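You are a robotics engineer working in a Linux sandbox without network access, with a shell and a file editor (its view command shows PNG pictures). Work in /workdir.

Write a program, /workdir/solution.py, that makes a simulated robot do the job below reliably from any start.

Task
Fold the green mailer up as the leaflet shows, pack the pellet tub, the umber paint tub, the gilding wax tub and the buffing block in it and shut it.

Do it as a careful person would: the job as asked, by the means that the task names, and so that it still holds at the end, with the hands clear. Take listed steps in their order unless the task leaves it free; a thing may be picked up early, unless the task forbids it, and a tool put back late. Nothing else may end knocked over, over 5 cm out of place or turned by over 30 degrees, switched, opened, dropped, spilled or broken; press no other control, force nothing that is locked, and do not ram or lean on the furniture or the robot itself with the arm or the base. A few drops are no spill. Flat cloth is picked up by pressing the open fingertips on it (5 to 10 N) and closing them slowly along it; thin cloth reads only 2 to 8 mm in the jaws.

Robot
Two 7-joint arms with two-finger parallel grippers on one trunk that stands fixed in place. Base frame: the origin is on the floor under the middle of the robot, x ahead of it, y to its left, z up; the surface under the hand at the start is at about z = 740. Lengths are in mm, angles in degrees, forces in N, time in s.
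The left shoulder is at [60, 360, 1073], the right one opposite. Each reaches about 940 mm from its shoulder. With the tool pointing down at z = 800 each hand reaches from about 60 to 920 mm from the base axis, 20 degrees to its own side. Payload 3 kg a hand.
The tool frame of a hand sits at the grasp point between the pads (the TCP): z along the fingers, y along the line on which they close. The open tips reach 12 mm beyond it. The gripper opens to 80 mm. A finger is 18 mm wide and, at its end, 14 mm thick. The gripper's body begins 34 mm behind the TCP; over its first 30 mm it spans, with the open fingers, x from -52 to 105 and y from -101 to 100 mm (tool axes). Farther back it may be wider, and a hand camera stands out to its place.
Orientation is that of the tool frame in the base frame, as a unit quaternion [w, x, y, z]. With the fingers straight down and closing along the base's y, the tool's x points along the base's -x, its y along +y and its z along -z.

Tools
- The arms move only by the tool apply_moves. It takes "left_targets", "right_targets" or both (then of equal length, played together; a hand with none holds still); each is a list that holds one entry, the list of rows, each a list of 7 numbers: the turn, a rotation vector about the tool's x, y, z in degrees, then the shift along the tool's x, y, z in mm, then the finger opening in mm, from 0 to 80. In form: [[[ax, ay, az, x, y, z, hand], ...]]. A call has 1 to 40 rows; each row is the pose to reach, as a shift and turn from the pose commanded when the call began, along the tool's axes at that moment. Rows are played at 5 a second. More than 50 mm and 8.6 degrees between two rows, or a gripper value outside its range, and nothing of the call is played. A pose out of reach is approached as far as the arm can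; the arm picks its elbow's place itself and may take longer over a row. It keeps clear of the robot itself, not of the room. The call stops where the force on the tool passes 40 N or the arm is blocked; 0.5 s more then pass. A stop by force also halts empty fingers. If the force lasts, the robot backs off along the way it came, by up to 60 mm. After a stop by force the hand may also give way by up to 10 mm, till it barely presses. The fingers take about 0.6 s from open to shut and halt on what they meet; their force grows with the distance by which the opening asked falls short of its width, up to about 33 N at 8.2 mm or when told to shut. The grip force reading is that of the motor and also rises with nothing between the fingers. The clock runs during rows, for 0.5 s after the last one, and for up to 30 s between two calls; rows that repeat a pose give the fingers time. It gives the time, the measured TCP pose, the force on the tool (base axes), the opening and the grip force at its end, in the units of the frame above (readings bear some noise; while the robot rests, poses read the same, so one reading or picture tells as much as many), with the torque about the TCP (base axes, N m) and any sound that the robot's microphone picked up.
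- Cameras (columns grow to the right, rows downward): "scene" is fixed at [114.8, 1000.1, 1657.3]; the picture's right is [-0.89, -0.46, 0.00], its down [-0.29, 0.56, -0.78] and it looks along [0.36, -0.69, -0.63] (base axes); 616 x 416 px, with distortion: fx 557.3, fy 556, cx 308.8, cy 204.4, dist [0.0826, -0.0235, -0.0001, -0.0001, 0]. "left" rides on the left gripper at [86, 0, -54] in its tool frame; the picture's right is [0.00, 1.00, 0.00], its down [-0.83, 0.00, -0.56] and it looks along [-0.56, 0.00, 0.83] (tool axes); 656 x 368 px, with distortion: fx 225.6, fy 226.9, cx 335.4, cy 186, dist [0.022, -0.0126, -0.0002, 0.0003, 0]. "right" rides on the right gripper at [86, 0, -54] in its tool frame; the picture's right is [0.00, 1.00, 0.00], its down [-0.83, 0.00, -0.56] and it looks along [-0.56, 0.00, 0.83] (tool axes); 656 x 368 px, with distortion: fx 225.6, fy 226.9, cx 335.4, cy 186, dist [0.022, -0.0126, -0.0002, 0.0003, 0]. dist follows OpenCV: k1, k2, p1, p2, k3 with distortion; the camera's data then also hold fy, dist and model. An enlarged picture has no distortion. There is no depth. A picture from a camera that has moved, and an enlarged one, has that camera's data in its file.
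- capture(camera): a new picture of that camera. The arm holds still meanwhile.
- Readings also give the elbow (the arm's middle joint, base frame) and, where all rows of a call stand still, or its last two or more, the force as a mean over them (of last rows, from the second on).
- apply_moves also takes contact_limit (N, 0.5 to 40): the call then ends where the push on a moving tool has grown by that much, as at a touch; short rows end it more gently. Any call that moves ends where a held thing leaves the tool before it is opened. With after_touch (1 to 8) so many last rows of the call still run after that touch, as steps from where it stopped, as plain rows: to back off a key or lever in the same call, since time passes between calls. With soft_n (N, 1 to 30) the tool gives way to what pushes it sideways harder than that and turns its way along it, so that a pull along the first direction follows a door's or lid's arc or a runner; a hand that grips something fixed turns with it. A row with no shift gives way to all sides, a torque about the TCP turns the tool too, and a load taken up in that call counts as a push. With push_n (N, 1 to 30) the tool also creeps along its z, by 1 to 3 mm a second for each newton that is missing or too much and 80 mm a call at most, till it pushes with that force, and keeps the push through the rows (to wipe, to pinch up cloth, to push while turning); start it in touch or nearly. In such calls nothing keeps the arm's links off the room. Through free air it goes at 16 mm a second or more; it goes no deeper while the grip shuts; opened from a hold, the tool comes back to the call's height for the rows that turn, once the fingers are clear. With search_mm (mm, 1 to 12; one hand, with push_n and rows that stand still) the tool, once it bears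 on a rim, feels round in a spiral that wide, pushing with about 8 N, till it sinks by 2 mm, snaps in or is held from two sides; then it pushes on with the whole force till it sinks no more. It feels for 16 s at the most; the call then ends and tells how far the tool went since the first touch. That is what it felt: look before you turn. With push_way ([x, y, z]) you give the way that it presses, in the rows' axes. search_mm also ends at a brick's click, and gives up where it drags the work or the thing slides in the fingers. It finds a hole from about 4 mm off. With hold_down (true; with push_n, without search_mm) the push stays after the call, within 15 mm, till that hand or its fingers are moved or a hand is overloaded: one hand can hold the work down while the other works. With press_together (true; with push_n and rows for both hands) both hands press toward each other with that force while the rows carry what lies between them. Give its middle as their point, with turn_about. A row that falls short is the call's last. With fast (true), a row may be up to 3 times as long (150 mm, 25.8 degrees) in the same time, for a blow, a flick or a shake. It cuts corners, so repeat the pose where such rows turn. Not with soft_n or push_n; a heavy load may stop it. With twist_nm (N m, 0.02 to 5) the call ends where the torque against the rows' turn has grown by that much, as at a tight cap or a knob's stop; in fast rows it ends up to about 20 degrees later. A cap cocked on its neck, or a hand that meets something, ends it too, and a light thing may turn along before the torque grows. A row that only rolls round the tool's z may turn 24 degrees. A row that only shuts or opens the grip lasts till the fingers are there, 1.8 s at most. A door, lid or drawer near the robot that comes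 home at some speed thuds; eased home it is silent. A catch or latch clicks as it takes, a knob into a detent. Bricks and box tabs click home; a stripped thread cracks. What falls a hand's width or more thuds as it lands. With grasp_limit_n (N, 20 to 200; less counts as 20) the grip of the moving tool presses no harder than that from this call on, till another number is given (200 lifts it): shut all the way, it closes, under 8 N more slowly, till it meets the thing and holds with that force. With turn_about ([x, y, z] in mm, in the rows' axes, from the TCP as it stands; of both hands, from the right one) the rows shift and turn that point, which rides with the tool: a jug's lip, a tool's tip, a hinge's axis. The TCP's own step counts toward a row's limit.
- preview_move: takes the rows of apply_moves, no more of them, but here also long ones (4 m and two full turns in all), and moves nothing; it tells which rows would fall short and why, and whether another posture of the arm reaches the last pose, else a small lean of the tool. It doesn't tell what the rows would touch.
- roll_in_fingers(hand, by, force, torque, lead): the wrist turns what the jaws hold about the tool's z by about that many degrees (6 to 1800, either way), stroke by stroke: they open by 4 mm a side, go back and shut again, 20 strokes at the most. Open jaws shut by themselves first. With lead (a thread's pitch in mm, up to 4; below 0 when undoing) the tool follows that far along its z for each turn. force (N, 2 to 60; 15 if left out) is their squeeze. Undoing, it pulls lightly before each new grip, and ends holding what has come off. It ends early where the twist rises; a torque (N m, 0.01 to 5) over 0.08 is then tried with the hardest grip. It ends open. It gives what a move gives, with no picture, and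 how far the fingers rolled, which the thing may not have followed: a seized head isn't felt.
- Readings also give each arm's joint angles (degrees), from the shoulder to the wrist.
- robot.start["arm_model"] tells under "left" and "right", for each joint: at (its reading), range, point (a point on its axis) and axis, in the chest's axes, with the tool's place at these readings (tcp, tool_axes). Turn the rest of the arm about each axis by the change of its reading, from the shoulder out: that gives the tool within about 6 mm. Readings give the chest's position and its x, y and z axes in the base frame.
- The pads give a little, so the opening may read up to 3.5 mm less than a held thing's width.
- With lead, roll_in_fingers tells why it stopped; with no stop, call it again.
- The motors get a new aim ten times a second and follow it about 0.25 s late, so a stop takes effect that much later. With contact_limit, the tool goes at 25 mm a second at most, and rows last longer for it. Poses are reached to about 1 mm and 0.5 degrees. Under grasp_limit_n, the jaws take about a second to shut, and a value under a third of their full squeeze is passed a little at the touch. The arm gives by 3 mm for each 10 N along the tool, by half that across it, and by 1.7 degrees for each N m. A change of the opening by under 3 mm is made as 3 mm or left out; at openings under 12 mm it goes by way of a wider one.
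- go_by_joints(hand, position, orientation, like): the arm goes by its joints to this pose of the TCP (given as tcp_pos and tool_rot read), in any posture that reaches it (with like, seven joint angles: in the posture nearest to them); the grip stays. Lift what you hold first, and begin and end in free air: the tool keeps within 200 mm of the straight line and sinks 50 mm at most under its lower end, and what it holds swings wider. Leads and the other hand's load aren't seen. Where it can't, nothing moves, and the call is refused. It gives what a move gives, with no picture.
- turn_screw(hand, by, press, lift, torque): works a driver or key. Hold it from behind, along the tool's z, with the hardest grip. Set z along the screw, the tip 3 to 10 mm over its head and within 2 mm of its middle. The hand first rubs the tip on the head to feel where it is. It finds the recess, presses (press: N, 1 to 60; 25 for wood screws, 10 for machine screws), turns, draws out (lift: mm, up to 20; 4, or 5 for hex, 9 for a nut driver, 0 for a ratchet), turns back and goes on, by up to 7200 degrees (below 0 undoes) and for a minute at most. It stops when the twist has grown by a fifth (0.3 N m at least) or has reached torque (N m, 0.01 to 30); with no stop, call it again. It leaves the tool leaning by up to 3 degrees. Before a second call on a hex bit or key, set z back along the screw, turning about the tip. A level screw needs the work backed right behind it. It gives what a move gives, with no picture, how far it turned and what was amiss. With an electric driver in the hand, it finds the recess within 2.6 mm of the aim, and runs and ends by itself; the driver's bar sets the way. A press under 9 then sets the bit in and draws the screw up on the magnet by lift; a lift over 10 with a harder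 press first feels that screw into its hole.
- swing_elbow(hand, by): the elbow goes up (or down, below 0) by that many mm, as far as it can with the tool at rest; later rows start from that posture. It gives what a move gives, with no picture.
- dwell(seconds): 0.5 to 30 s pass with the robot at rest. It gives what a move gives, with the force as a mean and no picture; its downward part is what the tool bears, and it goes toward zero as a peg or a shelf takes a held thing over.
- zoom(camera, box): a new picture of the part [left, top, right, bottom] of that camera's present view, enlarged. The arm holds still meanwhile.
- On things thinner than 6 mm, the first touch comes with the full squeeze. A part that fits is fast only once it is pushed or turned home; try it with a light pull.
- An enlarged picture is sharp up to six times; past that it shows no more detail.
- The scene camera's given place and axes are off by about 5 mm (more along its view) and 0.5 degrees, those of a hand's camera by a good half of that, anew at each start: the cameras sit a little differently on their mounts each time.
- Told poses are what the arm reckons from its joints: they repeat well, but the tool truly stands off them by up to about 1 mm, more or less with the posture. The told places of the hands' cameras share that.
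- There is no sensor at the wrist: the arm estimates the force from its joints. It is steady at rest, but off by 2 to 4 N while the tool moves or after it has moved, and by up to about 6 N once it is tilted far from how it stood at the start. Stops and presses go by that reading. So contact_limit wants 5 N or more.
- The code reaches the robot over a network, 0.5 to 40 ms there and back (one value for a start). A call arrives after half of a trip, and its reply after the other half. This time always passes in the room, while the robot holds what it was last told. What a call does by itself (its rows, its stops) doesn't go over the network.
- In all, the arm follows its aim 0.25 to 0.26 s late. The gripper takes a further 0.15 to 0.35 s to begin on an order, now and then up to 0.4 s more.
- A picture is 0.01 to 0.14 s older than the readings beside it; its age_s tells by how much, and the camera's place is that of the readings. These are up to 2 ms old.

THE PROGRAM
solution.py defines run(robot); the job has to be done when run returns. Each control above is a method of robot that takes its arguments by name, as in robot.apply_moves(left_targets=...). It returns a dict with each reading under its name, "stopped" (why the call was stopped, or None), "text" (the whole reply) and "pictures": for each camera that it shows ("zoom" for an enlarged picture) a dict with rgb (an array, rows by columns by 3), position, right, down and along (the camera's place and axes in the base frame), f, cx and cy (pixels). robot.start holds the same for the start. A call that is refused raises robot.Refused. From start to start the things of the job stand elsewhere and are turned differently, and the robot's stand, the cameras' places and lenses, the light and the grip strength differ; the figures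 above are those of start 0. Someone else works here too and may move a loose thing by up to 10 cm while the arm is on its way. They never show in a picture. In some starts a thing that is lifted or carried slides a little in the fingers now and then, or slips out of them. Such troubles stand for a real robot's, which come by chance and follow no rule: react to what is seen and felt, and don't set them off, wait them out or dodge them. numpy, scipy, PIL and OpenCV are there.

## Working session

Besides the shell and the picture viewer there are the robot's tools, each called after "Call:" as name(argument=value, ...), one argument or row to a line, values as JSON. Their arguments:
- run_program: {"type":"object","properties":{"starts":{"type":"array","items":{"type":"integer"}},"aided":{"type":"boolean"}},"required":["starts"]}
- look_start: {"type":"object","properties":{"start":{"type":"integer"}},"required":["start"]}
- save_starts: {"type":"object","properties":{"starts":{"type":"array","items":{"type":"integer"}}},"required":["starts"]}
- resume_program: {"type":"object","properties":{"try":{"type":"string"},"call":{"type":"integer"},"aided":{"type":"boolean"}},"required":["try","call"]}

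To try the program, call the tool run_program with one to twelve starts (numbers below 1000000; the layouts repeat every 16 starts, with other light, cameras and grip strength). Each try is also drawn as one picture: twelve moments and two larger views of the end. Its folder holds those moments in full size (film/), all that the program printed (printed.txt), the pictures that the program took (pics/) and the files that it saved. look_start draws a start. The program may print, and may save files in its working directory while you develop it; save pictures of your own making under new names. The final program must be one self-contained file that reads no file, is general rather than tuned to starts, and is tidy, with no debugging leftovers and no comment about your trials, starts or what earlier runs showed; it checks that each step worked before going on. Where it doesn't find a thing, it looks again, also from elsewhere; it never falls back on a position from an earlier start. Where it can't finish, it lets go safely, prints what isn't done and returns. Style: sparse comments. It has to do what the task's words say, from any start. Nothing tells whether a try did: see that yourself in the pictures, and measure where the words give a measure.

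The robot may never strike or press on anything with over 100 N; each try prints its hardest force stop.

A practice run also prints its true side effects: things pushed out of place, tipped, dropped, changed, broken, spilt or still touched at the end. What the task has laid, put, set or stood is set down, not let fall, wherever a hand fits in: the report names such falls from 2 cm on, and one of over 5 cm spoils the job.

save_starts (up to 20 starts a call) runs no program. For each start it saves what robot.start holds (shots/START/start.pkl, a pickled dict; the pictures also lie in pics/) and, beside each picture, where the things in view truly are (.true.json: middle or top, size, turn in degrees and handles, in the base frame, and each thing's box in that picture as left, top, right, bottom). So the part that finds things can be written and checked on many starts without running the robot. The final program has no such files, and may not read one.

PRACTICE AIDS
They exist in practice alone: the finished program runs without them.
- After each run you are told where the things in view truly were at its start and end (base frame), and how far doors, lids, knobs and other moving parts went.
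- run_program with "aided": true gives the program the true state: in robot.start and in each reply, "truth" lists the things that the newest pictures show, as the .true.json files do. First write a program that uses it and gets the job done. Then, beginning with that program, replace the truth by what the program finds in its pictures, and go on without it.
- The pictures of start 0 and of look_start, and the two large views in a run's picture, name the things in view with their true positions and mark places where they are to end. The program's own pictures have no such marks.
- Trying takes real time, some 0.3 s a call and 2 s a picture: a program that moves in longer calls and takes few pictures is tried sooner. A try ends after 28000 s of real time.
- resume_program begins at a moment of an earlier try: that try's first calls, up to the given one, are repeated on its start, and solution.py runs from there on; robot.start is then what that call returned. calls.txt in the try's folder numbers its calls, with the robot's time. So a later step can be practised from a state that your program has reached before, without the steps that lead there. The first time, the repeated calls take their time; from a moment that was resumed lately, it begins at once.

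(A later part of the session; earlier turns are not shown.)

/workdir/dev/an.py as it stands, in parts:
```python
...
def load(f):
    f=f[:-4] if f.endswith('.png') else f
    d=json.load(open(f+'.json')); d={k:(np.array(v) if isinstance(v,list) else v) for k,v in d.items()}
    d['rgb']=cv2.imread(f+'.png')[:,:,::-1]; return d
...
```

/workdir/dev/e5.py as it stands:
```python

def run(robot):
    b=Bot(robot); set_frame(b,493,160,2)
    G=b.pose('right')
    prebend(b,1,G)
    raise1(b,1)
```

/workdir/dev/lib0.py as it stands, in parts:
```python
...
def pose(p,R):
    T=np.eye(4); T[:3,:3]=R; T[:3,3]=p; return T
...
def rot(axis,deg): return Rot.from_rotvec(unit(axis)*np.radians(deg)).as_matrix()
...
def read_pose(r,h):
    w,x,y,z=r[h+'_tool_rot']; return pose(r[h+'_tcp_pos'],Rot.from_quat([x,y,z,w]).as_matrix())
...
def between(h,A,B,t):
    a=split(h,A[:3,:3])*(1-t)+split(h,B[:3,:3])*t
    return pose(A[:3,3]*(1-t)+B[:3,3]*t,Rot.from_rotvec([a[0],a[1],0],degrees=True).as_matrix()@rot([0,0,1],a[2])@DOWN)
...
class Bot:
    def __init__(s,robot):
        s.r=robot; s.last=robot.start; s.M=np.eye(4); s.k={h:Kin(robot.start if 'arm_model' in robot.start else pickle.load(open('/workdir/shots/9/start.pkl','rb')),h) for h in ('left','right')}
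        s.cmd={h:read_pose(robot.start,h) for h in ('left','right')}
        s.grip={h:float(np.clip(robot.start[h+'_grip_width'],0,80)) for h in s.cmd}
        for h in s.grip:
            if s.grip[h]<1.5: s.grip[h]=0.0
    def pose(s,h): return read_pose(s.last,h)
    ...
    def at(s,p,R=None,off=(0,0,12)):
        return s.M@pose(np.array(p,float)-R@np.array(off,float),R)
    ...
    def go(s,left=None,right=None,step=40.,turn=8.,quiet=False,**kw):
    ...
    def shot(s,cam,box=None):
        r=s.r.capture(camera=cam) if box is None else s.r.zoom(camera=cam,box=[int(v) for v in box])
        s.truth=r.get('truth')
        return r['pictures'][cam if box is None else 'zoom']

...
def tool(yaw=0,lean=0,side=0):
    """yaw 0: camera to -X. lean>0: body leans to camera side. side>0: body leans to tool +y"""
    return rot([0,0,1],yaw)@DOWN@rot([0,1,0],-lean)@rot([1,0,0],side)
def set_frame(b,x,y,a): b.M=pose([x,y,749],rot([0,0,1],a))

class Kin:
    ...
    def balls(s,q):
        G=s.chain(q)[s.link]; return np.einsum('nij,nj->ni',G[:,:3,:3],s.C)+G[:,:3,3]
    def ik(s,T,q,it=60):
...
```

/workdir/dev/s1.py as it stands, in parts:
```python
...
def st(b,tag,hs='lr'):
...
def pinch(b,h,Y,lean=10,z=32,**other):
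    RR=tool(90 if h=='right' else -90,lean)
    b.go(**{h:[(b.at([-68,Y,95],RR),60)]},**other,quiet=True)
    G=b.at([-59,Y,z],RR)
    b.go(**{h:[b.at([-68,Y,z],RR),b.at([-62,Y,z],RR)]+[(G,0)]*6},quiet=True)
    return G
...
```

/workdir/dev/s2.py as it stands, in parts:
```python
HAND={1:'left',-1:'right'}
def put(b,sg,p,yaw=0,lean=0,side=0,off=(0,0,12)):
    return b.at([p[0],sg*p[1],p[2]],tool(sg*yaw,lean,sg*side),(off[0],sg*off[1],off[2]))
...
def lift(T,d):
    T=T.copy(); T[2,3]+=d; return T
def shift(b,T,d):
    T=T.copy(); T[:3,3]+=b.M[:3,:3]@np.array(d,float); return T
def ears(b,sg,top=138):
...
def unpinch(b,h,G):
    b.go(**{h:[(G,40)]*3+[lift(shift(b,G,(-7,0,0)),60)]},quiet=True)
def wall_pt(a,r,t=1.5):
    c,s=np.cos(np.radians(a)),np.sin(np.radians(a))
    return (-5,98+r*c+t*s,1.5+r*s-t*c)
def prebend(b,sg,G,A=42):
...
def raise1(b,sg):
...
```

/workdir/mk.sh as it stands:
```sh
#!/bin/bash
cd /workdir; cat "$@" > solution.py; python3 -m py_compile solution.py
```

```bash
cd /workdir && sed -i 's/if s.grip\[h\]<1.5: s.grip\[h\]=0.0/if s.grip[h]<12: s.grip[h]=0.0/' dev/lib0.py && ./mk.sh dev/lib0.py dev/s1.py dev/s2.py dev/e5.py
```

```text
(no output)
```

Call:
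resume_program(
  try="runs/029_start9",
  call=57,
  aided=true,
)

```text
start 9: the program ran to its end; ended at 172 s after 17 calls; force stops 0; side effects: kit box front is still touched; picture: runs/033_start9/film.png
truly, at the start (base frame, mm): green mailer middle [548.0, 164.0, 750.0], turned -89.0 degrees; pellet tub middle [699.0, 447.0, 764.0], turned -168.0 degrees; green mailer inside top [552.0, 164.0, 752.0], turned -89.0 degrees; umber paint tub middle [690.0, -82.0, 762.0], turned 137.0 degrees; gilding wax tub middle [480.0, -99.0, 760.0], turned 167.0 degrees; buffing block middle [696.0, -161.0, 760.0], turned -86.0 degrees; green mailer left outer wall middle [545.0, 291.0, 750.0], turned to 0.0 degrees (shut 90.0, open 0.0); green mailer left front ear middle [458.0, 283.0, 750.0], turned to -0.0 degrees (shut 90.0, open 0.0); green mailer left wall top middle [544.0, 324.0, 750.0], turned to -0.0 degrees (shut 90.0, open 0.0); green mailer left inner wall middle [543.0, 355.0, 750.0], turned to -0.0 degrees (shut 90.0, open 0.0); green mailer front wall middle [460.0, 162.0, 750.0], turned to 0.0 degrees (shut 90.0, open 0.0); green mailer left back ear middle [632.0, 287.0, 750.0], turned to 0.0 degrees (shut 90.0, open 0.0); green mailer right inner wall middle [552.0, -28.0, 750.0], turned to -0.0 degrees (shut 90.0, open 0.0); green mailer back wall middle [636.0, 166.0, 750.0], turned to -0.0 degrees (shut 90.0, open 0.0); packing board middle [639.0, 166.0, 744.0], turned -89.0 degrees; green mailer right wall top middle [551.0, 4.0, 750.0], turned to -0.0 degrees (shut 90.0, open 0.0)
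truly, at the end (base frame, mm): green mailer middle [494.0, 159.0, 751.0], turned -88.0 degrees; pellet tub middle [699.0, 447.0, 764.0], turned -168.0 degrees; green mailer inside top [498.0, 159.0, 752.0], turned -88.0 degrees; buffing block middle [696.0, -161.0, 760.0], turned -86.0 degrees; green mailer right front ear middle [439.0, 35.0, 778.0], turned to -0.0 degrees (shut 90.0, open 0.0); green mailer front wall middle [435.0, 156.0, 779.0], turned to 89.7 degrees (shut 90.0, open 0.0); green mailer left inner wall middle [488.0, 321.0, 819.0], turned to 1.4 degrees (shut 90.0, open 0.0); green mailer right outer wall middle [498.0, 31.0, 751.0], turned to 0.4 degrees (shut 90.0, open 0.0); green mailer left wall top middle [489.0, 300.0, 795.0], turned to 1.4 degrees (shut 90.0, open 0.0); green mailer right wall top middle [500.0, -1.0, 751.0], turned to -0.1 degrees (shut 90.0, open 0.0); green mailer left outer wall middle [490.0, 277.0, 772.0], turned to 45.9 degrees (shut 90.0, open 0.0); green mailer left lid wing middle [585.0, 270.0, 862.0], turned to 1.2 degrees (shut 90.0, open 0.0); green mailer right back ear middle [566.0, 40.0, 777.0], turned to -1.1 degrees (shut 90.0, open 0.0); green mailer left back ear middle [533.0, 260.0, 785.0], turned to 78.8 degrees (shut 90.0, open 0.0); green mailer back wall middle [562.0, 161.0, 778.0], turned to 71.8 degrees (shut 90.0, open 0.0); green mailer left front ear middle [457.0, 254.0, 778.0], turned to 86.1 degrees (shut 90.0, open 0.0)
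truly, parts that move: green mailer left outer wall turns from 90 (shut) to 0 (open) degrees: 0 at the start, -0.1 to 86.9 on the way, 45.9 at the end; green mailer left front ear turns from 90 (shut) to 0 (open) degrees: -0 at the start, -0 to 89.3 on the way, 86.1 at the end; green mailer left wall top turns from 90 (shut) to 0 (open) degrees: -0 at the start, -0 to 6.6 on the way, 1.4 at the end; green mailer left inner wall turns from 90 (shut) to 0 (open) degrees: -0 at the start, -0 to 5.8 on the way, 1.4 at the end; green mailer front wall turns from 90 (shut) to 0 (open) degrees: 0 at the start, 0 to 90.1 on the way, 89.7 at the end; green mailer left back ear turns from 90 (shut) to 0 (open) degrees: 0 at the start, 0 to 88.4 on the way, 78.8 at the end; green mailer right inner wall turns from 90 (shut) to 0 (open) degrees: -0 at the start, -0 to 0.2 on the way, 0.2 at the end; green mailer back wall turns from 90 (shut) to 0 (open) degrees: -0 at the start, -0 to 73 on the way, 71.8 at the end
# press M[ 1 -2  2]y0t0 BW=72 FW=90 LBE=79 LFE=82 LLW=1 RBE=-1 l[ -4 189   6]F[-1  0 13] r[-58 -60  34]F[-2  0  1] 150/207
# 15 M[ 1  1 28]y0t13 BW=72 FW=90 LBE=79 LFE=82 LIW=1 LLW=1 LOW=10 LWT=2 RBE=-1 l[ -4 189   6]F[ 0  0 12] r[-59 -49  73]F[ 1 -4  1] 124/154
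# 32 M[ 0 13 54]y0t31 BW=72 FW=89 LBE=78 LFE=83 LLW=1 LOW=29 LWT=2 RBE=-1 l[ -4 190   6]F[ 0  0 12] r[-59 -21 112]F[-1 -3  0] 89/89
# 42 M[ 1 22 66]y0t40 BW=72 FW=89 LBE=78 LFE=85 LLW=1 LOW=39 LWT=1 RBE=-1 l[ -4 190   5]F[ 0  0 14] r[-59  -2 130]F[ 0 -2  2] 70/52
# off M[ 0 10 49]y0t29 BW=72 FW=89 LBE=78 LFE=82 LLW=1 LOW=29 RBE=-1 l[ -5 245  45]F[ 2 -3  1] r[-60 -25 106]F[-2 -2  3] 131/156
# down M[ 1 -1  2]y0t0 BW=72 FW=90 LBE=78 LFE=82 LOW=18 RBE=-1 RLW=1 l[ -5 245  45]F[ 2 -2  1] r[-58 -60  34]F[0 2 5] 204/264
# hook M[ 1 -1  2]y0t0 BW=72 FW=90 LBE=78 LFE=82 LLW=1 LOW=18 RBE=-1 l[ -5 174  41]F[1 1 1] r[-59 -61  34]F[1 2 6] 179/236
# 40 M[ 1 -2  2]y0t0 BW=72 FW=90 LBE=78 LFE=84 LIW=5 LLW=1 LOW=35 LWT=6 RBE=-1 l[ -5 148  86]F[ 0  2 -1] r[-59 -61  34]F[0 1 8] 146/189
# 65 M[ 1 -2  2]y0t0 BW=72 FW=90 LBE=78 LFE=87 LIW=6 LLW=1 LOW=59 LWT=7 RBE=-1 l[ -6 107 111]F[0 1 1] r[-59 -61  34]F[-2  0  7] 91/133
# 90 M[ 1 -2  2]y0t0 BW=72 FW=90 LBE=88 LFE=89 LIW=6 LLW=1 LOW=87 LWT=6 RBE=-1 l[ -5  57 116]F[0 3 1] r[-58 -61  34]F[-1  1  7] 26/70
# rel M[ 1 -1  2]y0t0 BW=72 FW=90 LBE=79 LFE=86 LIW=1 LLW=1 LOW=46 LWT=1 RBE=-1 l[ -5 192 115]F[ 0 -2 -1] r[-58 -61  34]F[-1 -1  7] 193/233
```

```bash
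cd /workdir
tail -4 runs/033_start9/calls.txt; cat >> dev/s2.py <<'E'
def over_pt(a,r):
    c,s=np.cos(np.radians(a)),np.sin(np.radians(a))
    return (-5,96-r*s+3.5*c,58+r*c+3.5*s)
def roll(b,sg,W=50):
    h=HAND[sg]
    out=(0,-W/2-14,12)
    P=lambda a,r=100: put(b,sg,wall_pt(a,r,3),0,0,np.interp(a,(30,90),(35,10)),out)
    b.go(**{h:[(shift(b,P(30),(0,sg*50,50)),W),shift(b,P(30),(0,sg*30,0)),P(30)]},quiet=True); st(b,'in')
    b.go(**{h:[P(a) for a in (45,60,75,88)]},step=20,quiet=True); st(b,88)
    Q=lambda a: put(b,sg,over_pt(a,42),0,0,10*(1-a/90),(0,-W/2-14+14*np.clip((a-60)/30,0,1),12))
    for a0,a1 in ((0,45),(45,90)):
        b.go(**{h:[Q(a) for a in np.linspace(a0,a1,4)[1:]]},step=15,quiet=True); st(b,a1)
    b.shot(h)
    D=lambda y,z,w=W: (put(b,sg,(-5,y,z),off=(0,-w/2,12)),w)
    b.go(**{h:[D(55,50),D(56,40)]},step=8,quiet=True); st(b,'d40')
    b.go(**{h:[D(60,30),D(62,21)]},step=8,quiet=True); st(b,'d21')
    b.shot(h)
    for y,w in ((68,36),(76,26),(83,18),(88,12)):
        b.go(**{h:[D(y,21,w)]*3},step=8,quiet=True); st(b,w); print(b.last[h+'_grip_width'],b.last[h+'_grip_force'])
    b.shot(h)
    b.go(**{h:[D(80,21,30)]*3+[D(80,90,30)]},quiet=True); st(b,'rel')
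E
cat > dev/e5.py <<'E'

def run(robot):
    b=Bot(robot); set_frame(b,494,159,2)
    roll(b,1)
    b.go(left=put(b,1,(-40,150,170),0,-10),quiet=True); b.shot('left')
E
./mk.sh dev/lib0.py dev/s1.py dev/s2.py dev/e5.py
```

```text
71 165.8 s apply_moves
72 165.8 s capture
73 170.3 s dwell
74 172.5 s apply_moves
```

Call:
resume_program(
  try="runs/033_start9",
  call=74,
  aided=true,
)

```text
start 9: the program ran to its end; ended at 190 s after 16 calls; force stops 0; side effects: kit box front is still touched; picture: runs/034_start9/film.png
truly, at the start (base frame, mm): green mailer middle [548.0, 164.0, 750.0], turned -89.0 degrees; pellet tub middle [699.0, 447.0, 764.0], turned -168.0 degrees; green mailer inside top [552.0, 164.0, 752.0], turned -89.0 degrees; umber paint tub middle [690.0, -82.0, 762.0], turned 137.0 degrees; gilding wax tub middle [480.0, -99.0, 760.0], turned 167.0 degrees; buffing block middle [696.0, -161.0, 760.0], turned -86.0 degrees; green mailer left outer wall middle [545.0, 291.0, 750.0], turned to 0.0 degrees (shut 90.0, open 0.0); green mailer left front ear middle [458.0, 283.0, 750.0], turned to -0.0 degrees (shut 90.0, open 0.0); green mailer left wall top middle [544.0, 324.0, 750.0], turned to -0.0 degrees (shut 90.0, open 0.0); green mailer left inner wall middle [543.0, 355.0, 750.0], turned to -0.0 degrees (shut 90.0, open 0.0); green mailer front wall middle [460.0, 162.0, 750.0], turned to 0.0 degrees (shut 90.0, open 0.0); green mailer left back ear middle [632.0, 287.0, 750.0], turned to 0.0 degrees (shut 90.0, open 0.0); green mailer right inner wall middle [552.0, -28.0, 750.0], turned to -0.0 degrees (shut 90.0, open 0.0); green mailer back wall middle [636.0, 166.0, 750.0], turned to -0.0 degrees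 (shut 90.0, open 0.0); packing board middle [639.0, 166.0, 744.0], turned -89.0 degrees; green mailer right wall top middle [551.0, 4.0, 750.0], turned to -0.0 degrees (shut 90.0, open 0.0)
truly, at the end (base frame, mm): green mailer middle [494.0, 159.0, 751.0], turned -88.0 degrees; pellet tub middle [699.0, 447.0, 764.0], turned -168.0 degrees; green mailer inside top [498.0, 159.0, 752.0], turned -88.0 degrees; umber paint tub middle [691.0, -82.0, 762.0], turned 137.0 degrees; buffing block middle [696.0, -161.0, 760.0], turned -86.0 degrees; green mailer right front ear middle [440.0, 36.0, 778.0], turned to -0.0 degrees (shut 90.0, open 0.0); green mailer front wall middle [435.0, 157.0, 779.0], turned to 89.3 degrees (shut 90.0, open 0.0); green mailer right outer wall middle [499.0, 32.0, 751.0], turned to 0.8 degrees (shut 90.0, open 0.0); green mailer right wall top middle [500.0, -1.0, 751.0], turned to -0.1 degrees (shut 90.0, open 0.0); green mailer left inner wall middle [490.0, 274.0, 820.0], turned to 64.1 degrees (shut 90.0, open 0.0); green mailer left wall top middle [489.0, 295.0, 799.0], turned to 27.1 degrees (shut 90.0, open 0.0); green mailer right back ear middle [566.0, 41.0, 777.0], turned to -1.1 degrees (shut 90.0, open 0.0); green mailer back wall middle [561.0, 162.0, 779.0], turned to 74.6 degrees (shut 90.0, open 0.0); green mailer right inner wall middle [501.0, -32.0, 752.0], turned to 0.2 degrees (shut 90.0, open 0.0); green mailer left lid wing middle [580.0, 271.0, 863.0], turned to 1.2 degrees (shut 90.0, open 0.0); green mailer left front ear middle [457.0, 254.0, 779.0], turned to 86.2 degrees (shut 90.0, open 0.0)
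truly, parts that move: green mailer left outer wall turns from 90 (shut) to 0 (open) degrees: 0 at the start, -0.1 to 90.5 on the way, 50.3 at the end; green mailer left front ear turns from 90 (shut) to 0 (open) degrees: -0 at the start, -0 to 90.1 on the way, 86.2 at the end; green mailer left wall top turns from 90 (shut) to 0 (open) degrees: -0 at the start, -0 to 54.2 on the way, 27.1 at the end; green mailer left inner wall turns from 90 (shut) to 0 (open) degrees: -0 at the start, -0 to 111.5 on the way, 64.1 at the end; green mailer front wall turns from 90 (shut) to 0 (open) degrees: 0 at the start, 0 to 90.1 on the way, 89.3 at the end; green mailer left back ear turns from 90 (shut) to 0 (open) degrees: 0 at the start, 0 to 100.3 on the way, 78.8 at the end; green mailer right inner wall turns from 90 (shut) to 0 (open) degrees: -0 at the start, -0 to 0.2 on the way, 0.2 at the end; green mailer back wall turns from 90 (shut) to 0 (open) degrees: -0 at the start, -0 to 74.7 on the way, 74.6 at the end
# in M[0 0 1]y0t0 BW=72 FW=90 LBE=79 LFE=86 LIW=1 LLW=1 LOW=46 LWT=1 RBE=-1 l[ -5 218  27]F[0 1 1] r[-60 -60  34]F[0 1 7] 204/266
# 88 M[0 0 2]y0t0 BW=72 FW=90 LBE=88 LFE=89 LIW=3 LLW=1 LOW=85 LWT=4 RBE=-1 l[ -5 143  94]F[1 2 0] r[-59 -60  34]F[-1  0  8] 101/147
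# 45 M[ 1 -1  2]y0t0 BW=72 FW=90 LBE=94 LFE=90 LIW=13 LLW=1 LOW=90 LWT=32 RBE=-1 l[ -4 108  87]F[0 5 1] r[-59 -60  34]F[-2 -1  8] 58/105
# 90 M[ 1 -1  1]y0t0 BW=72 FW=90 LBE=100 LFE=90 LIW=38 LLW=1 LOW=90 LWT=54 RBE=-1 l[-4 79 63]F[0 3 5] r[-59 -60  34]F[-2  0  9] 23/77
# d40 M[ 1 -1  1]y0t0 BW=72 FW=90 LBE=93 LFE=90 LIW=91 LLW=1 LOW=90 LWT=31 l[-5 80 42]F[1 0 6] r[-59 -60  34]F[-2  0  8] 30/87
# d21 M[ 1 -1  1]y0t0 BW=72 FW=90 LBE=92 LFE=90 LIW=104 LLW=1 LOW=90 LWT=27 l[-3 82 33]F[-4 -5 30] r[-59 -60  34]F[-1  1  7] 30/92
# 36 M[1 0 1]y0t0 BW=73 FW=89 LBE=89 LFE=90 LIW=108 LOW=89 LWT=26 RBE=-1 l[-3 81 32]F[-4 -7 27] r[-59 -59  34]F[1 3 4] 28/88
40.5 16.6
# 26 M[1 1 1]y0t0 BW=73 FW=89 LBE=89 LFE=90 LIW=110 LOW=89 LWT=26 RBE=-1 l[-3 82 31]F[ -2 -15  23] r[-59 -58  34]F[2 5 4] 27/89
39.1 24.2
# 18 M[1 2 1]y0t0 BW=74 FW=89 LBE=89 LFE=90 LIW=111 LOW=89 LWT=27 RBE=-1 l[-3 84 31]F[ -2 -17  22] r[-59 -57  34]F[3 7 4] 28/89
36.8 23.8
# 12 M[1 3 1]y0t0 BW=74 FW=89 LBE=89 LFE=90 LIW=112 LOW=89 LWT=29 RBE=-1 l[-3 86 30]F[  0 -17  20] r[-59 -56  34]F[ 3 10  4] 30/91
34.6 23.8
  >> stopped in row 5 (left hand): the held thing left the tool; the commanded pose is now the measured one
# rel M[0 0 2]y0t0 BW=75 FW=89 LBE=79 LFE=86 LIW=64 LOW=50 LWT=27 ROW=1 l[-5 94 89]F[ 0 -1  0] r[-59 -60  34]F[1 2 1] 35/84
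```

```bash
cd /workdir
cat > dev/ikc.py <<'E'
import sys; sys.path.insert(0,'/workdir/dev')
from lib0 import *
import glob
for s in range(16):
    st=pickle.load(open(f'/workdir/shots/{s}/start.pkl','rb'))
    th={}
    for f in glob.glob(f'/workdir/shots/{s}/pics/*.true.json'):
        d=json.load(open(f)); d=d if isinstance(d,list) else d.get('things',d)
        for t in d: th[t['name']]=t
    bd=th['packing board']; a=bd['yaw']+90; a=(a+90)%180-90
    B=pose([*bd['centre'][:2],749],rot([0,0,1],a)); M=B@pose([-145,0,0],np.eye(3))
    out=f"{s} M{np.round(M[:2,3])} a{a:.0f}"
    for h,sg in (('left',1),('right',-1)):
        k=Kin(st,h); q=k.q0.copy(); ok=True
        A=read_pose(st,h)
        W=[M@pose(np.array([0,sg*y,z])-tool(sg*90,l)@[0,0,12],tool(sg*90,l)) for y,z,l in ((200,160,0),(160,110,-75),(96,62,-75))]
        for T in W:
            for t in np.linspace(0,1,12)[1:]:
                q,o=k.ik(between(h,A,T,t),q); ok&=o
            A=T
        c=k.balls(q); L=(np.linalg.inv(M)@np.c_[c,np.ones(len(c))].T).T
        arm=k.link<6
        out+=f" | {h[0]} {ok} q{np.round(q).astype(int)} z{(L[arm,2]-k.r[arm]).min():.0f} y{(sg*L[:,1]+k.r)[L[:,2]-k.r<200].max():.0f}"
    print(out)
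E
python3 dev/ikc.py
```

```text
Traceback (most recent call last):
  File "/workdir/dev/ikc.py", line 10, in <module>
    bd=th['packing board']; a=bd['yaw']+90; a=(a+90)%180-90
       ~~^^^^^^^^^^^^^^^^^
KeyError: 'packing board'
```

```bash
cd /workdir && python3 - <<'E'
import json,glob
for s in range(16):
    th={}
    for f in glob.glob(f'/workdir/shots/{s}/pics/*.true.json'):
        d=json.load(open(f)); d=d if isinstance(d,list) else d.get('things',d)
        for t in d: th[t['name']]=t
    print(s,' | '.join(f"{n[:9]} {[int(v) for v in t['centre']]} {t['yaw']+90:.0f}" for n,t in th.items() if 'centre' in t and ('mailer ' not in n) and 'goal' not in n))
E
```

```text
0 green mai [536, 149, 750] 0 | pellet tu [684, 474, 764] 158 | umber pai [603, -212, 759] 89 | gilding w [470, -182, 760] 17 | buffing b [701, -74, 760] -68
1 green mai [489, 192, 750] -1 | pellet tu [633, 459, 764] 10 | umber pai [396, -13, 762] 66 | gilding w [609, -58, 760] 159 | buffing b [613, -133, 760] 29 | dial ther [638, -355, 801] 0 | packing b [580, 191, 744] -1
2 green mai [488, 25, 750] 0 | pellet tu [606, 318, 764] 232 | umber pai [612, -305, 762] 218 | gilding w [678, -233, 760] 14 | buffing b [590, -212, 760] 141
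3 green mai [491, 137, 750] 1 | pellet tu [607, 459, 764] -21 | umber pai [540, -255, 753] 66 | gilding w [592, -193, 760] 3 | buffing b [513, -152, 760] 170 | packing b [583, 139, 744] 1 | dial ther [638, -405, 801] 0
4 green mai [530, 54, 750] 5 | pellet tu [661, 312, 764] 73 | umber pai [527, -209, 762] 14 | gilding w [552, -366, 751] 41 | buffing b [725, -234, 760] 266 | packing b [641, 73, 744] 0
5 green mai [683, -24, 750] 127 | pellet tu [664, 293, 764] -87 | umber pai [743, -279, 762] -1 | gilding w [693, -345, 756] 177 | buffing b [565, -351, 756] 262 | dial ther [738, -505, 801] 0 | packing b [687, 20, 744] 1
6 green mai [439, -25, 750] 0 | pellet tu [563, 235, 764] -19 | umber pai [391, -387, 759] -87 | gilding w [611, -311, 760] -19 | buffing b [538, -353, 760] 32 | packing b [530, -25, 744] 0 | dial ther [588, -555, 801] 0
7 green mai [513, 140, 750] -1 | pellet tu [639, 423, 764] -48 | umber pai [620, -238, 758] 33 | gilding w [525, -160, 760] 265 | buffing b [660, -86, 760] -41 | dial ther [688, -405, 801] 0 | packing b [636, 123, 744] -1
8 green mai [506, 107, 750] -11 | pellet tu [674, 305, 764] 190 | umber pai [479, -182, 762] 72 | gilding w [552, -297, 751] 95 | buffing b [594, -167, 760] -79 | packing b [580, 75, 744] 0 | dial ther [638, -455, 801] 0
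9 green mai [548, 164, 750] 1 | pellet tu [699, 447, 764] -78 | umber pai [690, -82, 762] 227 | gilding w [480, -99, 760] 257 | buffing b [696, -161, 760] 4 | packing b [639, 166, 744] 1
10 green mai [539, 25, 750] 0 | pellet tu [699, 252, 764] 181 | umber pai [488, -322, 762] 10 | gilding w [721, -153, 760] 26 | buffing b [592, -288, 760] 102 | dial ther [688, -505, 801] 0
11 green mai [585, -20, 750] 0 | pellet tu [754, 204, 764] 122 | umber pai [761, -353, 762] -11 | gilding w [519, -380, 757] 5 | buffing b [613, -373, 760] -23 | packing b [676, -20, 744] 0 | dial ther [738, -555, 801] 0
12 green mai [618, 157, 750] 20 | pellet tu [680, 459, 764] -73 | umber pai [536, -227, 753] -85 | gilding w [739, -98, 760] -18 | buffing b [718, -163, 760] -80 | dial ther [738, -355, 801] 0 | filling f [738, -450, 808] 0
13 green mai [548, 7, 750] 110 | pellet tu [591, 383, 764] 140 | umber pai [357, -172, 762] -27 | gilding w [475, -308, 757] -86 | buffing b [575, -260, 760] 189 | packing b [548, 51, 744] 0
14 green mai [502, 77, 750] 0 | pellet tu [646, 342, 764] 179 | umber pai [468, -249, 762] 248 | gilding w [630, -197, 760] 208 | buffing b [634, -282, 758] 103 | dial ther [638, -455, 801] 0 | filling f [638, -550, 808] 0
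15 green mai [477, 193, 750] -3 | pellet tu [622, 440, 764] 117 | umber pai [434, -73, 762] -29 | gilding w [652, -19, 760] 190 | buffing b [575, -89, 760] 179 | dial ther [638, -405, 801] 0
```

```bash
cd /workdir && cat > dev/ikc.py <<'E'
import sys; sys.path.insert(0,'/workdir/dev')
from lib0 import *
st=pickle.load(open('/workdir/shots/9/start.pkl','rb'))
for x in (385,460,540):
  for y in (-25,80,190):
    M=pose([x,y,749],np.eye(3))
    out=f"{x} {y}"
    for h,sg in (('left',1),('right',-1)):
        k=Kin(st,h); q=k.q0.copy(); ok=True
        A=read_pose(st,h)
        W=[M@pose(np.array([0,sg*y,z])-tool(sg*90,l)@[0,0,12],tool(sg*90,l)) for y,z,l in ((200,160,0),(160,110,-75),(96,62,-75))]
        for T in W:
            for t in np.linspace(0,1,12)[1:]:
                q,o=k.ik(between(h,A,T,t),q); ok&=o
            A=T
        c=k.balls(q); L=(np.linalg.inv(M)@np.c_[c,np.ones(len(c))].T).T
        arm=k.link<6
        out+=f" | {h[0]} {ok} q{np.round(q).astype(int)} z{(L[arm,2]-k.r[arm]).min():.0f} y{(sg*L[:,1]+k.r)[L[:,2]-k.r<200].max():.0f}"
    print(out)
E
python3 dev/ikc.py
```

```text
385 -25 | l True q[ 20  25  -2 149 106  74   6] z63 y377 | r True q[ 39  27 -28 151 103  86   7] z63 y377
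385 80 | l True q[ 15  25 -15 151  91  81   5] z63 y377 | r False q[ 12  27  13 145 112  66   6] z63 y377
385 190 | l True q[  0  27 -19 148  73  85   4] z63 y377 | r False q[ 57  32 -16 136 130  72  16] z63 y377
460 -25 | l True q[  3  30  12 137  98  67  12] z63 y377 | r True q[ 17  29  -9 139  96  78  13] z63 y377
460 80 | l True q[ -1  29   0 140  86  75  12] z63 y377 | r False q[ 18  31   4 135 107  68  14] z63 y377
460 190 | l True q[-11  30  -5 137  72  81  12] z63 y377 | r False q[ 57  38 -21 126 125  74  23] z63 y377
540 -25 | l True q[-12  39  25 124  87  59  20] z63 y377 | r True q[  1  35   5 126  89  71  20] z63 y377
540 80 | l True q[-14  36  14 126  79  69  20] z63 y377 | r True q[  3  39  16 121  96  61  20] z63 y377
540 190 | l True q[-21  36   7 124  69  78  21] z63 y377 | r False q[ 27  42   4 112 110  62  24] z63 y377
```

```bash
cd /workdir && cat >> dev/s2.py <<'E'
def earhold(b):
    P=lambda z,y=101: b.at([0,y,z],tool(90,-78),(-9,0,3))
    b.go(left=[(b.at([-70,200,190],tool(-90,0)),76),b.at([-50,220,190],tool(0,0)),b.at([-10,220,150],tool(90,-40)),P(85,150),P(70)],quiet=True); st(b,'over')
    w0=76
    for w,z in ((62,59.5),(50,57),(40,54.5),(40,51)):
        b.go(left=[(P(z),w0)]*3+[(P(z),w)]*3,quiet=True); st(b,z); w0=w
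E
cat > dev/e5.py <<'E'

def run(robot):
    b=Bot(robot); set_frame(b,493,160,2)
    unpinch(b,'right',b.pose('right'))
    b.go(right=put(b,-1,(-60,220,170),0,-15),left=put(b,1,(-60,200,130),-45,0),quiet=True); b.shot('right')
    G=pinch(b,'left',60,lean=22,z=34); st(b,'pinch')
    ears(b,-1)
    prebend(b,-1,G)
    raise1(b,-1)
    unpinch(b,'left',G)
    earhold(b)
E
./mk.sh dev/lib0.py dev/s1.py dev/s2.py dev/e5.py
```

```text
(no output)
```

Call:
resume_program(
  try="runs/028_start9",
  call=54,
  aided=true,
)

```text
start 9: the program ran to its end; ended at 223 s after 38 calls; force stops 0; side effects: kit box left front ear is still touched; kit box left back ear is still touched; picture: runs/035_start9/film.png
truly, at the start (base frame, mm): green mailer middle [548.0, 164.0, 750.0], turned -89.0 degrees; pellet tub middle [699.0, 447.0, 764.0], turned -168.0 degrees; green mailer inside top [552.0, 164.0, 752.0], turned -89.0 degrees; umber paint tub middle [690.0, -82.0, 762.0], turned 137.0 degrees; gilding wax tub middle [480.0, -99.0, 760.0], turned 167.0 degrees; buffing block middle [696.0, -161.0, 760.0], turned -86.0 degrees; green mailer left outer wall middle [545.0, 291.0, 750.0], turned to 0.0 degrees (shut 90.0, open 0.0); green mailer left front ear middle [458.0, 283.0, 750.0], turned to -0.0 degrees (shut 90.0, open 0.0); green mailer left wall top middle [544.0, 324.0, 750.0], turned to -0.0 degrees (shut 90.0, open 0.0); green mailer left inner wall middle [543.0, 355.0, 750.0], turned to -0.0 degrees (shut 90.0, open 0.0); green mailer front wall middle [460.0, 162.0, 750.0], turned to 0.0 degrees (shut 90.0, open 0.0); green mailer left back ear middle [632.0, 287.0, 750.0], turned to 0.0 degrees (shut 90.0, open 0.0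); green mailer right inner wall middle [552.0, -28.0, 750.0], turned to -0.0 degrees (shut 90.0, open 0.0); green mailer back wall middle [636.0, 166.0, 750.0], turned to -0.0 degrees (shut 90.0, open 0.0); packing board middle [639.0, 166.0, 744.0], turned -89.0 degrees; green mailer right wall top middle [551.0, 4.0, 750.0], turned to -0.0 degrees (shut 90.0, open 0.0)
truly, at the end (base frame, mm): green mailer middle [494.0, 160.0, 750.0], turned -89.0 degrees; pellet tub middle [699.0, 447.0, 764.0], turned -168.0 degrees; green mailer inside top [498.0, 160.0, 752.0], turned -89.0 degrees; umber paint tub middle [691.0, -82.0, 762.0], turned 137.0 degrees; gilding wax tub middle [404.0, -77.0, 757.0], turned 58.0 degrees; buffing block middle [696.0, -161.0, 760.0], turned -86.0 degrees; green mailer left front ear middle [459.0, 258.0, 778.0], turned to 81.2 degrees (shut 90.0, open 0.0); green mailer left back ear middle [527.0, 261.0, 779.0], turned to 78.5 degrees (shut 90.0, open 0.0); green mailer left outer wall middle [491.0, 288.0, 750.0], turned to 0.0 degrees (shut 90.0, open 0.0); green mailer right inner wall middle [497.0, -7.0, 813.0], turned to 1.3 degrees (shut 90.0, open 0.0); green mailer left lid wing middle [556.0, 270.0, 867.0], turned to 1.2 degrees (shut 90.0, open 0.0); green mailer left wall top middle [491.0, 320.0, 751.0], turned to -0.0 degrees (shut 90.0, open 0.0); green mailer right wall top middle [497.0, 16.0, 791.0], turned to 1.3 degrees (shut 90.0, open 0.0); green mailer left inner wall middle [490.0, 352.0, 751.0], turned to -0.0 degrees (shut 90.0, open 0.0); green mailer right lid wing middle [560.0, 53.0, 867.0], turned to 0.5 degrees (shut 90.0, open 0.0); green mailer front wall middle [435.0, 159.0, 779.0], turned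 to 90.9 degrees (shut 90.0, open 0.0)
truly, parts that move: green mailer left outer wall turns from 90 (shut) to 0 (open) degrees: 0 at the start, 0 to 0.1 on the way, 0 at the end; green mailer left front ear turns from 90 (shut) to 0 (open) degrees: -0 at the start, -0 to 82.1 on the way, 81.2 at the end; green mailer left wall top turns from 90 (shut) to 0 (open) degrees: -0 at the start, -0 to -0 on the way, -0 at the end; green mailer left inner wall turns from 90 (shut) to 0 (open) degrees: -0 at the start, -0 to -0 on the way, -0 at the end; green mailer front wall turns from 90 (shut) to 0 (open) degrees: 0 at the start, 0 to 90.9 on the way, 90.9 at the end; green mailer left back ear turns from 90 (shut) to 0 (open) degrees: 0 at the start, 0 to 78.8 on the way, 78.5 at the end; green mailer right inner wall turns from 90 (shut) to 0 (open) degrees: -0 at the start, -0 to 6.3 on the way, 1.3 at the end; green mailer back wall turns from 90 (shut) to 0 (open) degrees: -0 at the start, -0 to 75.2 on the way, 73.5 at the end
[0 0 1] r[ -22 -119   28]F[ 1 -1  0] 48/97
# rel M[0 2 2]y0t0 BW=72 FW=90 LBE=79 LFE=82 RFE=82 l[-59  60  34]F[1 0 1] r[ -28 -203   97]F[0 0 0] 139/155
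# 90 M[1 3 2]y0t0 FW=90 LBE=79 LFE=82 RBE=86 RFE=82 RLW=1 l[-59  60  35]F[3 0 0] r[  24 -154   31]F[ 0 -1  2] 92/101
# 138 M[1 3 2]y0t0 FW=89 LBE=79 LFE=82 RBE=140 RFE=82 l[-59  60  35]F[ 2 -1  0] r[  30 -118   31]F[-1 -2  0] 63/73
# rel M[0 2 2]y0t0 BW=75 FW=90 LBE=79 LFE=82 RBE=80 l[-59  60  34]F[ 2 -1  1] r[  49 -200  101]F[-1  0  0] 154/157
# press M[0 2 2]y0t0 FW=90 LBE=79 LFE=82 RBE=80 RFE=82 l[-59  60  34]F[ 2 -2  1] r[  -5 -190    6]F[-4 -2 12] 150/149
# 15 M[ 0 -1 29]y0t13 FW=90 LBE=79 LFE=82 RBE=80 RFE=82 RIW=2 ROW=9 RWT=2 l[-60  49  74]F[ 0  5 -1] r[  -5 -189    6]F[-2 -2 11] 123/114
# 32 M[  0 -12  56]y0t31 FW=89 LBE=79 LFE=82 RBE=79 RFE=82 RIW=1 ROW=27 RWT=3 l[-60  21 113]F[-2  7  1] r[  -4 -189    6]F[-3 -2 11] 89/46
# 42 M[  0 -22  70]y0t41 FW=90 LBE=79 LFE=82 RBE=79 RFE=85 RIW=1 ROW=38 RWT=3 l[-60   0 132]F[-1  6  2] r[  -4 -189    6]F[-3 -2 12] 69/5
# off M[  1 -10  51]y0t30 BW=75 FW=89 LBE=79 LFE=82 ROW=30 RWT=1 l[-59  23 108]F[0 0 2] r[  -4 -245   45]F[1 1 0] 134/114
# down M[1 1 2]y0t0 BW=74 FW=90 LBE=79 LFE=82 ROW=18 RWT=1 l[-59  59  35]F[ 2 -1  3] r[  -4 -245   45]F[ 1 -1  0] 204/203
# hook M[0 1 2]y0t0 FW=90 LBE=79 LFE=82 RBE=79 RFE=81 ROW=18 RWT=1 l[-59  59  35]F[3 0 0] r[  -4 -174   41]F[1 1 0] 177/218
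# 40 M[1 1 2]y0t0 FW=89 LBE=79 LFE=82 RBE=79 RFE=84 RIW=5 ROW=34 RWT=6 l[-59  59  35]F[3 1 0] r[  -4 -148   86]F[ 2  0 -2] 147/167
# 65 M[1 2 2]y0t0 FW=89 LBE=79 LFE=82 RBE=79 RFE=87 RIW=6 ROW=58 RWT=7 l[-59  59  35]F[3 0 0] r[  -5 -107  111]F[ 0 -1  0] 107/115
# 90 M[1 1 2]y0t0 FW=89 LBE=79 LFE=82 RBE=88 RFE=89 RIW=6 ROW=86 RWT=7 l[-59  59  35]F[3 0 0] r[ -5 -57 115]F[ 0 -2  2] 57/65
# rel M[0 1 2]y0t0 BW=74 FW=89 LBE=79 LFE=82 RIW=1 ROW=46 RWT=1 l[-59  59  35]F[ 3  0 -1] r[  -5 -191  115]F[ 0  0 -1] 198/199
# over M[1 0 1]y-1t0 FW=75 LBE=78 LFE=82 LLW=1 RIW=1 ROW=45 RWT=1 l[ 0 90 77]F[1 0 1] r[  -5 -191  115]F[ 0  0 -1] 269/343
# 59.5 M[1 0 1]y-1t0 FW=80 LBE=78 LFE=82 LLW=1 RIW=1 RWT=1 l[ 0 90 67]F[2 0 6] r[  -5 -191  115]F[ 1  0 -1] 271/348
# 57 M[1 0 1]y-1t0 FW=85 LBE=78 LFE=81 LLW=1 RIW=1 RWT=1 l[ 0 90 65]F[2 0 7] r[  -5 -191  115]F[ 1  0 -1] 271/349
# 54.5 M[1 0 1]y-1t0 FW=90 LBE=78 LFE=81 LLW=1 RIW=1 RWT=1 l[ 0 90 63]F[2 1 9] r[  -5 -191  115]F[ 1  0 -1] 270/349
# 51 M[1 0 1]y-1t0 FW=91 LBE=78 LFE=81 LLW=1 RIW=1 RWT=1 l[ 0 90 62]F[ 0  0 16] r[  -5 -191  115]F[ 1  0 -1] 271/350
```

```bash
cd /workdir
cat > dev/e5.py <<'E'

def run(robot):
    b=Bot(robot); set_frame(b,494,160,1)
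    roll(b,-1)
    b.go(right=put(b,-1,(-40,150,170),0,-10),quiet=True); b.shot('right')
E
./mk.sh dev/lib0.py dev/s1.py dev/s2.py dev/e5.py; tail -1 runs/035_start9/calls.txt
```

```text
92 223.0 s apply_moves
```

Call:
resume_program(
  try="runs/035_start9",
  call=92,
  aided=true,
)

```text
start 9: the program ran to its end; ended at 240 s after 16 calls; force stops 0; side effects: kit box left front ear is still touched; kit box left back ear is still touched; picture: runs/036_start9/film.png
truly, at the start (base frame, mm): green mailer middle [548.0, 164.0, 750.0], turned -89.0 degrees; pellet tub middle [699.0, 447.0, 764.0], turned -168.0 degrees; green mailer inside top [552.0, 164.0, 752.0], turned -89.0 degrees; umber paint tub middle [690.0, -82.0, 762.0], turned 137.0 degrees; gilding wax tub middle [480.0, -99.0, 760.0], turned 167.0 degrees; buffing block middle [696.0, -161.0, 760.0], turned -86.0 degrees; green mailer left outer wall middle [545.0, 291.0, 750.0], turned to 0.0 degrees (shut 90.0, open 0.0); green mailer left front ear middle [458.0, 283.0, 750.0], turned to -0.0 degrees (shut 90.0, open 0.0); green mailer left wall top middle [544.0, 324.0, 750.0], turned to -0.0 degrees (shut 90.0, open 0.0); green mailer left inner wall middle [543.0, 355.0, 750.0], turned to -0.0 degrees (shut 90.0, open 0.0); green mailer front wall middle [460.0, 162.0, 750.0], turned to 0.0 degrees (shut 90.0, open 0.0); green mailer left back ear middle [632.0, 287.0, 750.0], turned to 0.0 degrees (shut 90.0, open 0.0); green mailer right inner wall middle [552.0, -28.0, 750.0], turned to -0.0 degrees (shut 90.0, open 0.0); green mailer back wall middle [636.0, 166.0, 750.0], turned to -0.0 degrees (shut 90.0, open 0.0); packing board middle [639.0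, 166.0, 744.0], turned -89.0 degrees; green mailer right wall top middle [551.0, 4.0, 750.0], turned to -0.0 degrees (shut 90.0, open 0.0)
truly, at the end (base frame, mm): green mailer middle [495.0, 157.0, 752.0], turned -89.0 degrees; pellet tub middle [699.0, 447.0, 764.0], turned -168.0 degrees; green mailer inside top [499.0, 157.0, 754.0], turned -89.0 degrees; umber paint tub middle [691.0, -82.0, 762.0], turned 137.0 degrees; gilding wax tub middle [404.0, -77.0, 757.0], turned 58.0 degrees; buffing block middle [696.0, -161.0, 760.0], turned -86.0 degrees; green mailer left front ear middle [459.0, 257.0, 778.0], turned to 78.2 degrees (shut 90.0, open 0.0); green mailer left back ear middle [527.0, 260.0, 779.0], turned to 76.2 degrees (shut 90.0, open 0.0); green mailer left outer wall middle [492.0, 285.0, 751.0], turned to 2.2 degrees (shut 90.0, open 0.0); green mailer left wall top middle [491.0, 317.0, 752.0], turned to -0.0 degrees (shut 90.0, open 0.0); green mailer left lid wing middle [554.0, 269.0, 867.0], turned to 1.2 degrees (shut 90.0, open 0.0); green mailer left inner wall middle [490.0, 349.0, 752.0], turned to -0.0 degrees (shut 90.0, open 0.0); green mailer front wall middle [436.0, 156.0, 781.0], turned to 91.2 degrees (shut 90.0, open 0.0); green mailer right inner wall middle [497.0, 50.0, 820.0], turned to 43.9 degrees (shut 90.0, open 0.0); green mailer right lid wing middle [559.0, 53.0, 871.0], turned to 0.5 degrees (shut 90.0, open 0.0); green mailer back wall middle [554.0, 159.0, 782.0], turned to 88.1 degrees (shut 90.0, open 0.0)
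truly, parts that move: green mailer left outer wall turns from 90 (shut) to 0 (open) degrees: 0 at the start, 0 to 2.3 on the way, 2.2 at the end; green mailer left front ear turns from 90 (shut) to 0 (open) degrees: -0 at the start, -0 to 82.1 on the way, 78.2 at the end; green mailer left wall top turns from 90 (shut) to 0 (open) degrees: -0 at the start, -0 to -0 on the way, -0 at the end; green mailer left inner wall turns from 90 (shut) to 0 (open) degrees: -0 at the start, -0 to -0 on the way, -0 at the end; green mailer front wall turns from 90 (shut) to 0 (open) degrees: 0 at the start, 0 to 91.2 on the way, 91.2 at the end; green mailer left back ear turns from 90 (shut) to 0 (open) degrees: 0 at the start, 0 to 78.8 on the way, 76.2 at the end; green mailer right inner wall turns from 90 (shut) to 0 (open) degrees: -0 at the start, -0 to 87.3 on the way, 43.9 at the end; green mailer back wall turns from 90 (shut) to 0 (open) degrees: -0 at the start, -0 to 88.1 on the way, 88.1 at the end
# in M[0 0 1]y0t0 BW=87 FW=91 LBE=78 LFE=81 LLW=1 RFE=87 RIW=1 ROW=41 RWT=1 l[-2 90 62]F[ 1  0 16] r[  -5 -218   27]F[ 2  0 -1] 297/338
# 88 M[0 0 2]y0t0 FW=91 LBE=78 LFE=81 LLW=1 RBE=89 RFE=89 RIW=3 ROW=84 RWT=4 l[-2 90 62]F[ 1  0 16] r[  -5 -143   94]F[-1  0  0] 180/267
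# 45 M[0 0 2]y0t0 FW=91 LBE=78 LFE=81 LLW=1 RBE=90 RFE=90 RIW=13 ROW=90 RWT=33 l[-2 91 62]F[ 1  0 16] r[  -5 -108   87]F[ 0 -2  1] 136/222
# 90 M[0 0 1]y0t0 FW=91 LBE=78 LFE=81 LLW=1 RBE=90 RFE=90 RIW=10 ROW=90 RWT=79 l[-2 90 62]F[ 0  0 16] r[ -5 -79  63]F[-1  0  2] 99/172
# d40 M[0 0 1]y0t0 LBE=78 LFE=81 LLW=1 RBE=90 RFE=90 RIW=19 ROW=90 RWT=99 l[-2 90 62]F[ 1  1 16] r[ -4 -81  41]F[-1 -1  2] 105/168
# d21 M[0 0 1]y0t0 LBE=78 LFE=81 LLW=1 RBE=90 RFE=90 RIW=44 ROW=90 RWT=99 l[-2 90 62]F[ 1  0 16] r[ -5 -87  22]F[-2  1  4] 116/171
# 36 M[0 0 1]y0t0 BW=87 FW=91 LBE=78 LFE=81 LLW=1 RBE=90 RFE=90 RIW=49 ROW=90 RWT=99 l[-2 90 62]F[ 1  0 16] r[ -5 -85  22]F[-1  3  1] 113/168
36.5 1.0
# 26 M[0 0 1]y0t0 FW=91 LBE=78 LFE=81 LLW=1 RBE=90 RFE=90 RIW=59 ROW=90 RWT=99 l[-2 90 62]F[ 1  0 16] r[ -5 -88  22]F[0 2 0] 116/171
26.9 1.2
# 18 M[ 0 -1  2]y0t0 FW=91 LBE=77 LFE=80 LLW=1 RBE=89 RFE=90 RIW=71 ROW=89 RWT=92 l[-2 90 62]F[ 1  0 16] r[ -4 -91  23]F[-2  4  0] 118/174
21.2 11.9
# 12 M[ 1 -2  1]y0t0 FW=91 LBE=77 LFE=79 LLW=1 RBE=90 RFE=90 RIW=87 ROW=89 RWT=80 l[-2 90 62]F[ 1 -1 15] r[ -4 -93  23]F[-1  2  4] 122/178
17.4 15.6
# rel M[ 1 -3  4]y0t1 LBE=76 LFE=79 LLW=1 LOW=2 RBE=85 RFE=88 RIW=44 ROW=51 RWT=56 l[-2 90 62]F[ 0 -1 15] r[ -5 -95  90]F[0 0 0] 114/196
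```

```bash
cd /workdir
tail -6 runs/036_start9/calls.txt; cat > dev/e5.py <<'E'

def run(robot):
    b=Bot(robot); set_frame(b,495,158,1)
    sg=-1; h='right'; b.grip[h]=12
    T=b.pose(h)
    for w in (7,0):
        b.go(right=[(T,w)]*5,quiet=True); st(b,w); print(b.last[h+'_grip_width'],b.last[h+'_grip_force'])
    b.go(right=[lift(T,-2)]*3,quiet=True); st(b,'dn'); print(b.last[h+'_grip_width'],b.last[h+'_grip_force'])
    b.go(right=[(T,30)]*4,quiet=True); st(b,'open')
    b.go(right=[lift(T,60)],quiet=True); st(b,'up')
    b.go(right=put(b,-1,(-40,150,170),0,-10),quiet=True); b.shot('right')
E
./mk.sh dev/lib0.py dev/s1.py dev/s2.py dev/e5.py
```

```text
103 235.3 s apply_moves
104 237.1 s apply_moves
105 237.1 s capture
106 238.7 s apply_moves
107 239.9 s apply_moves
108 239.9 s capture
```

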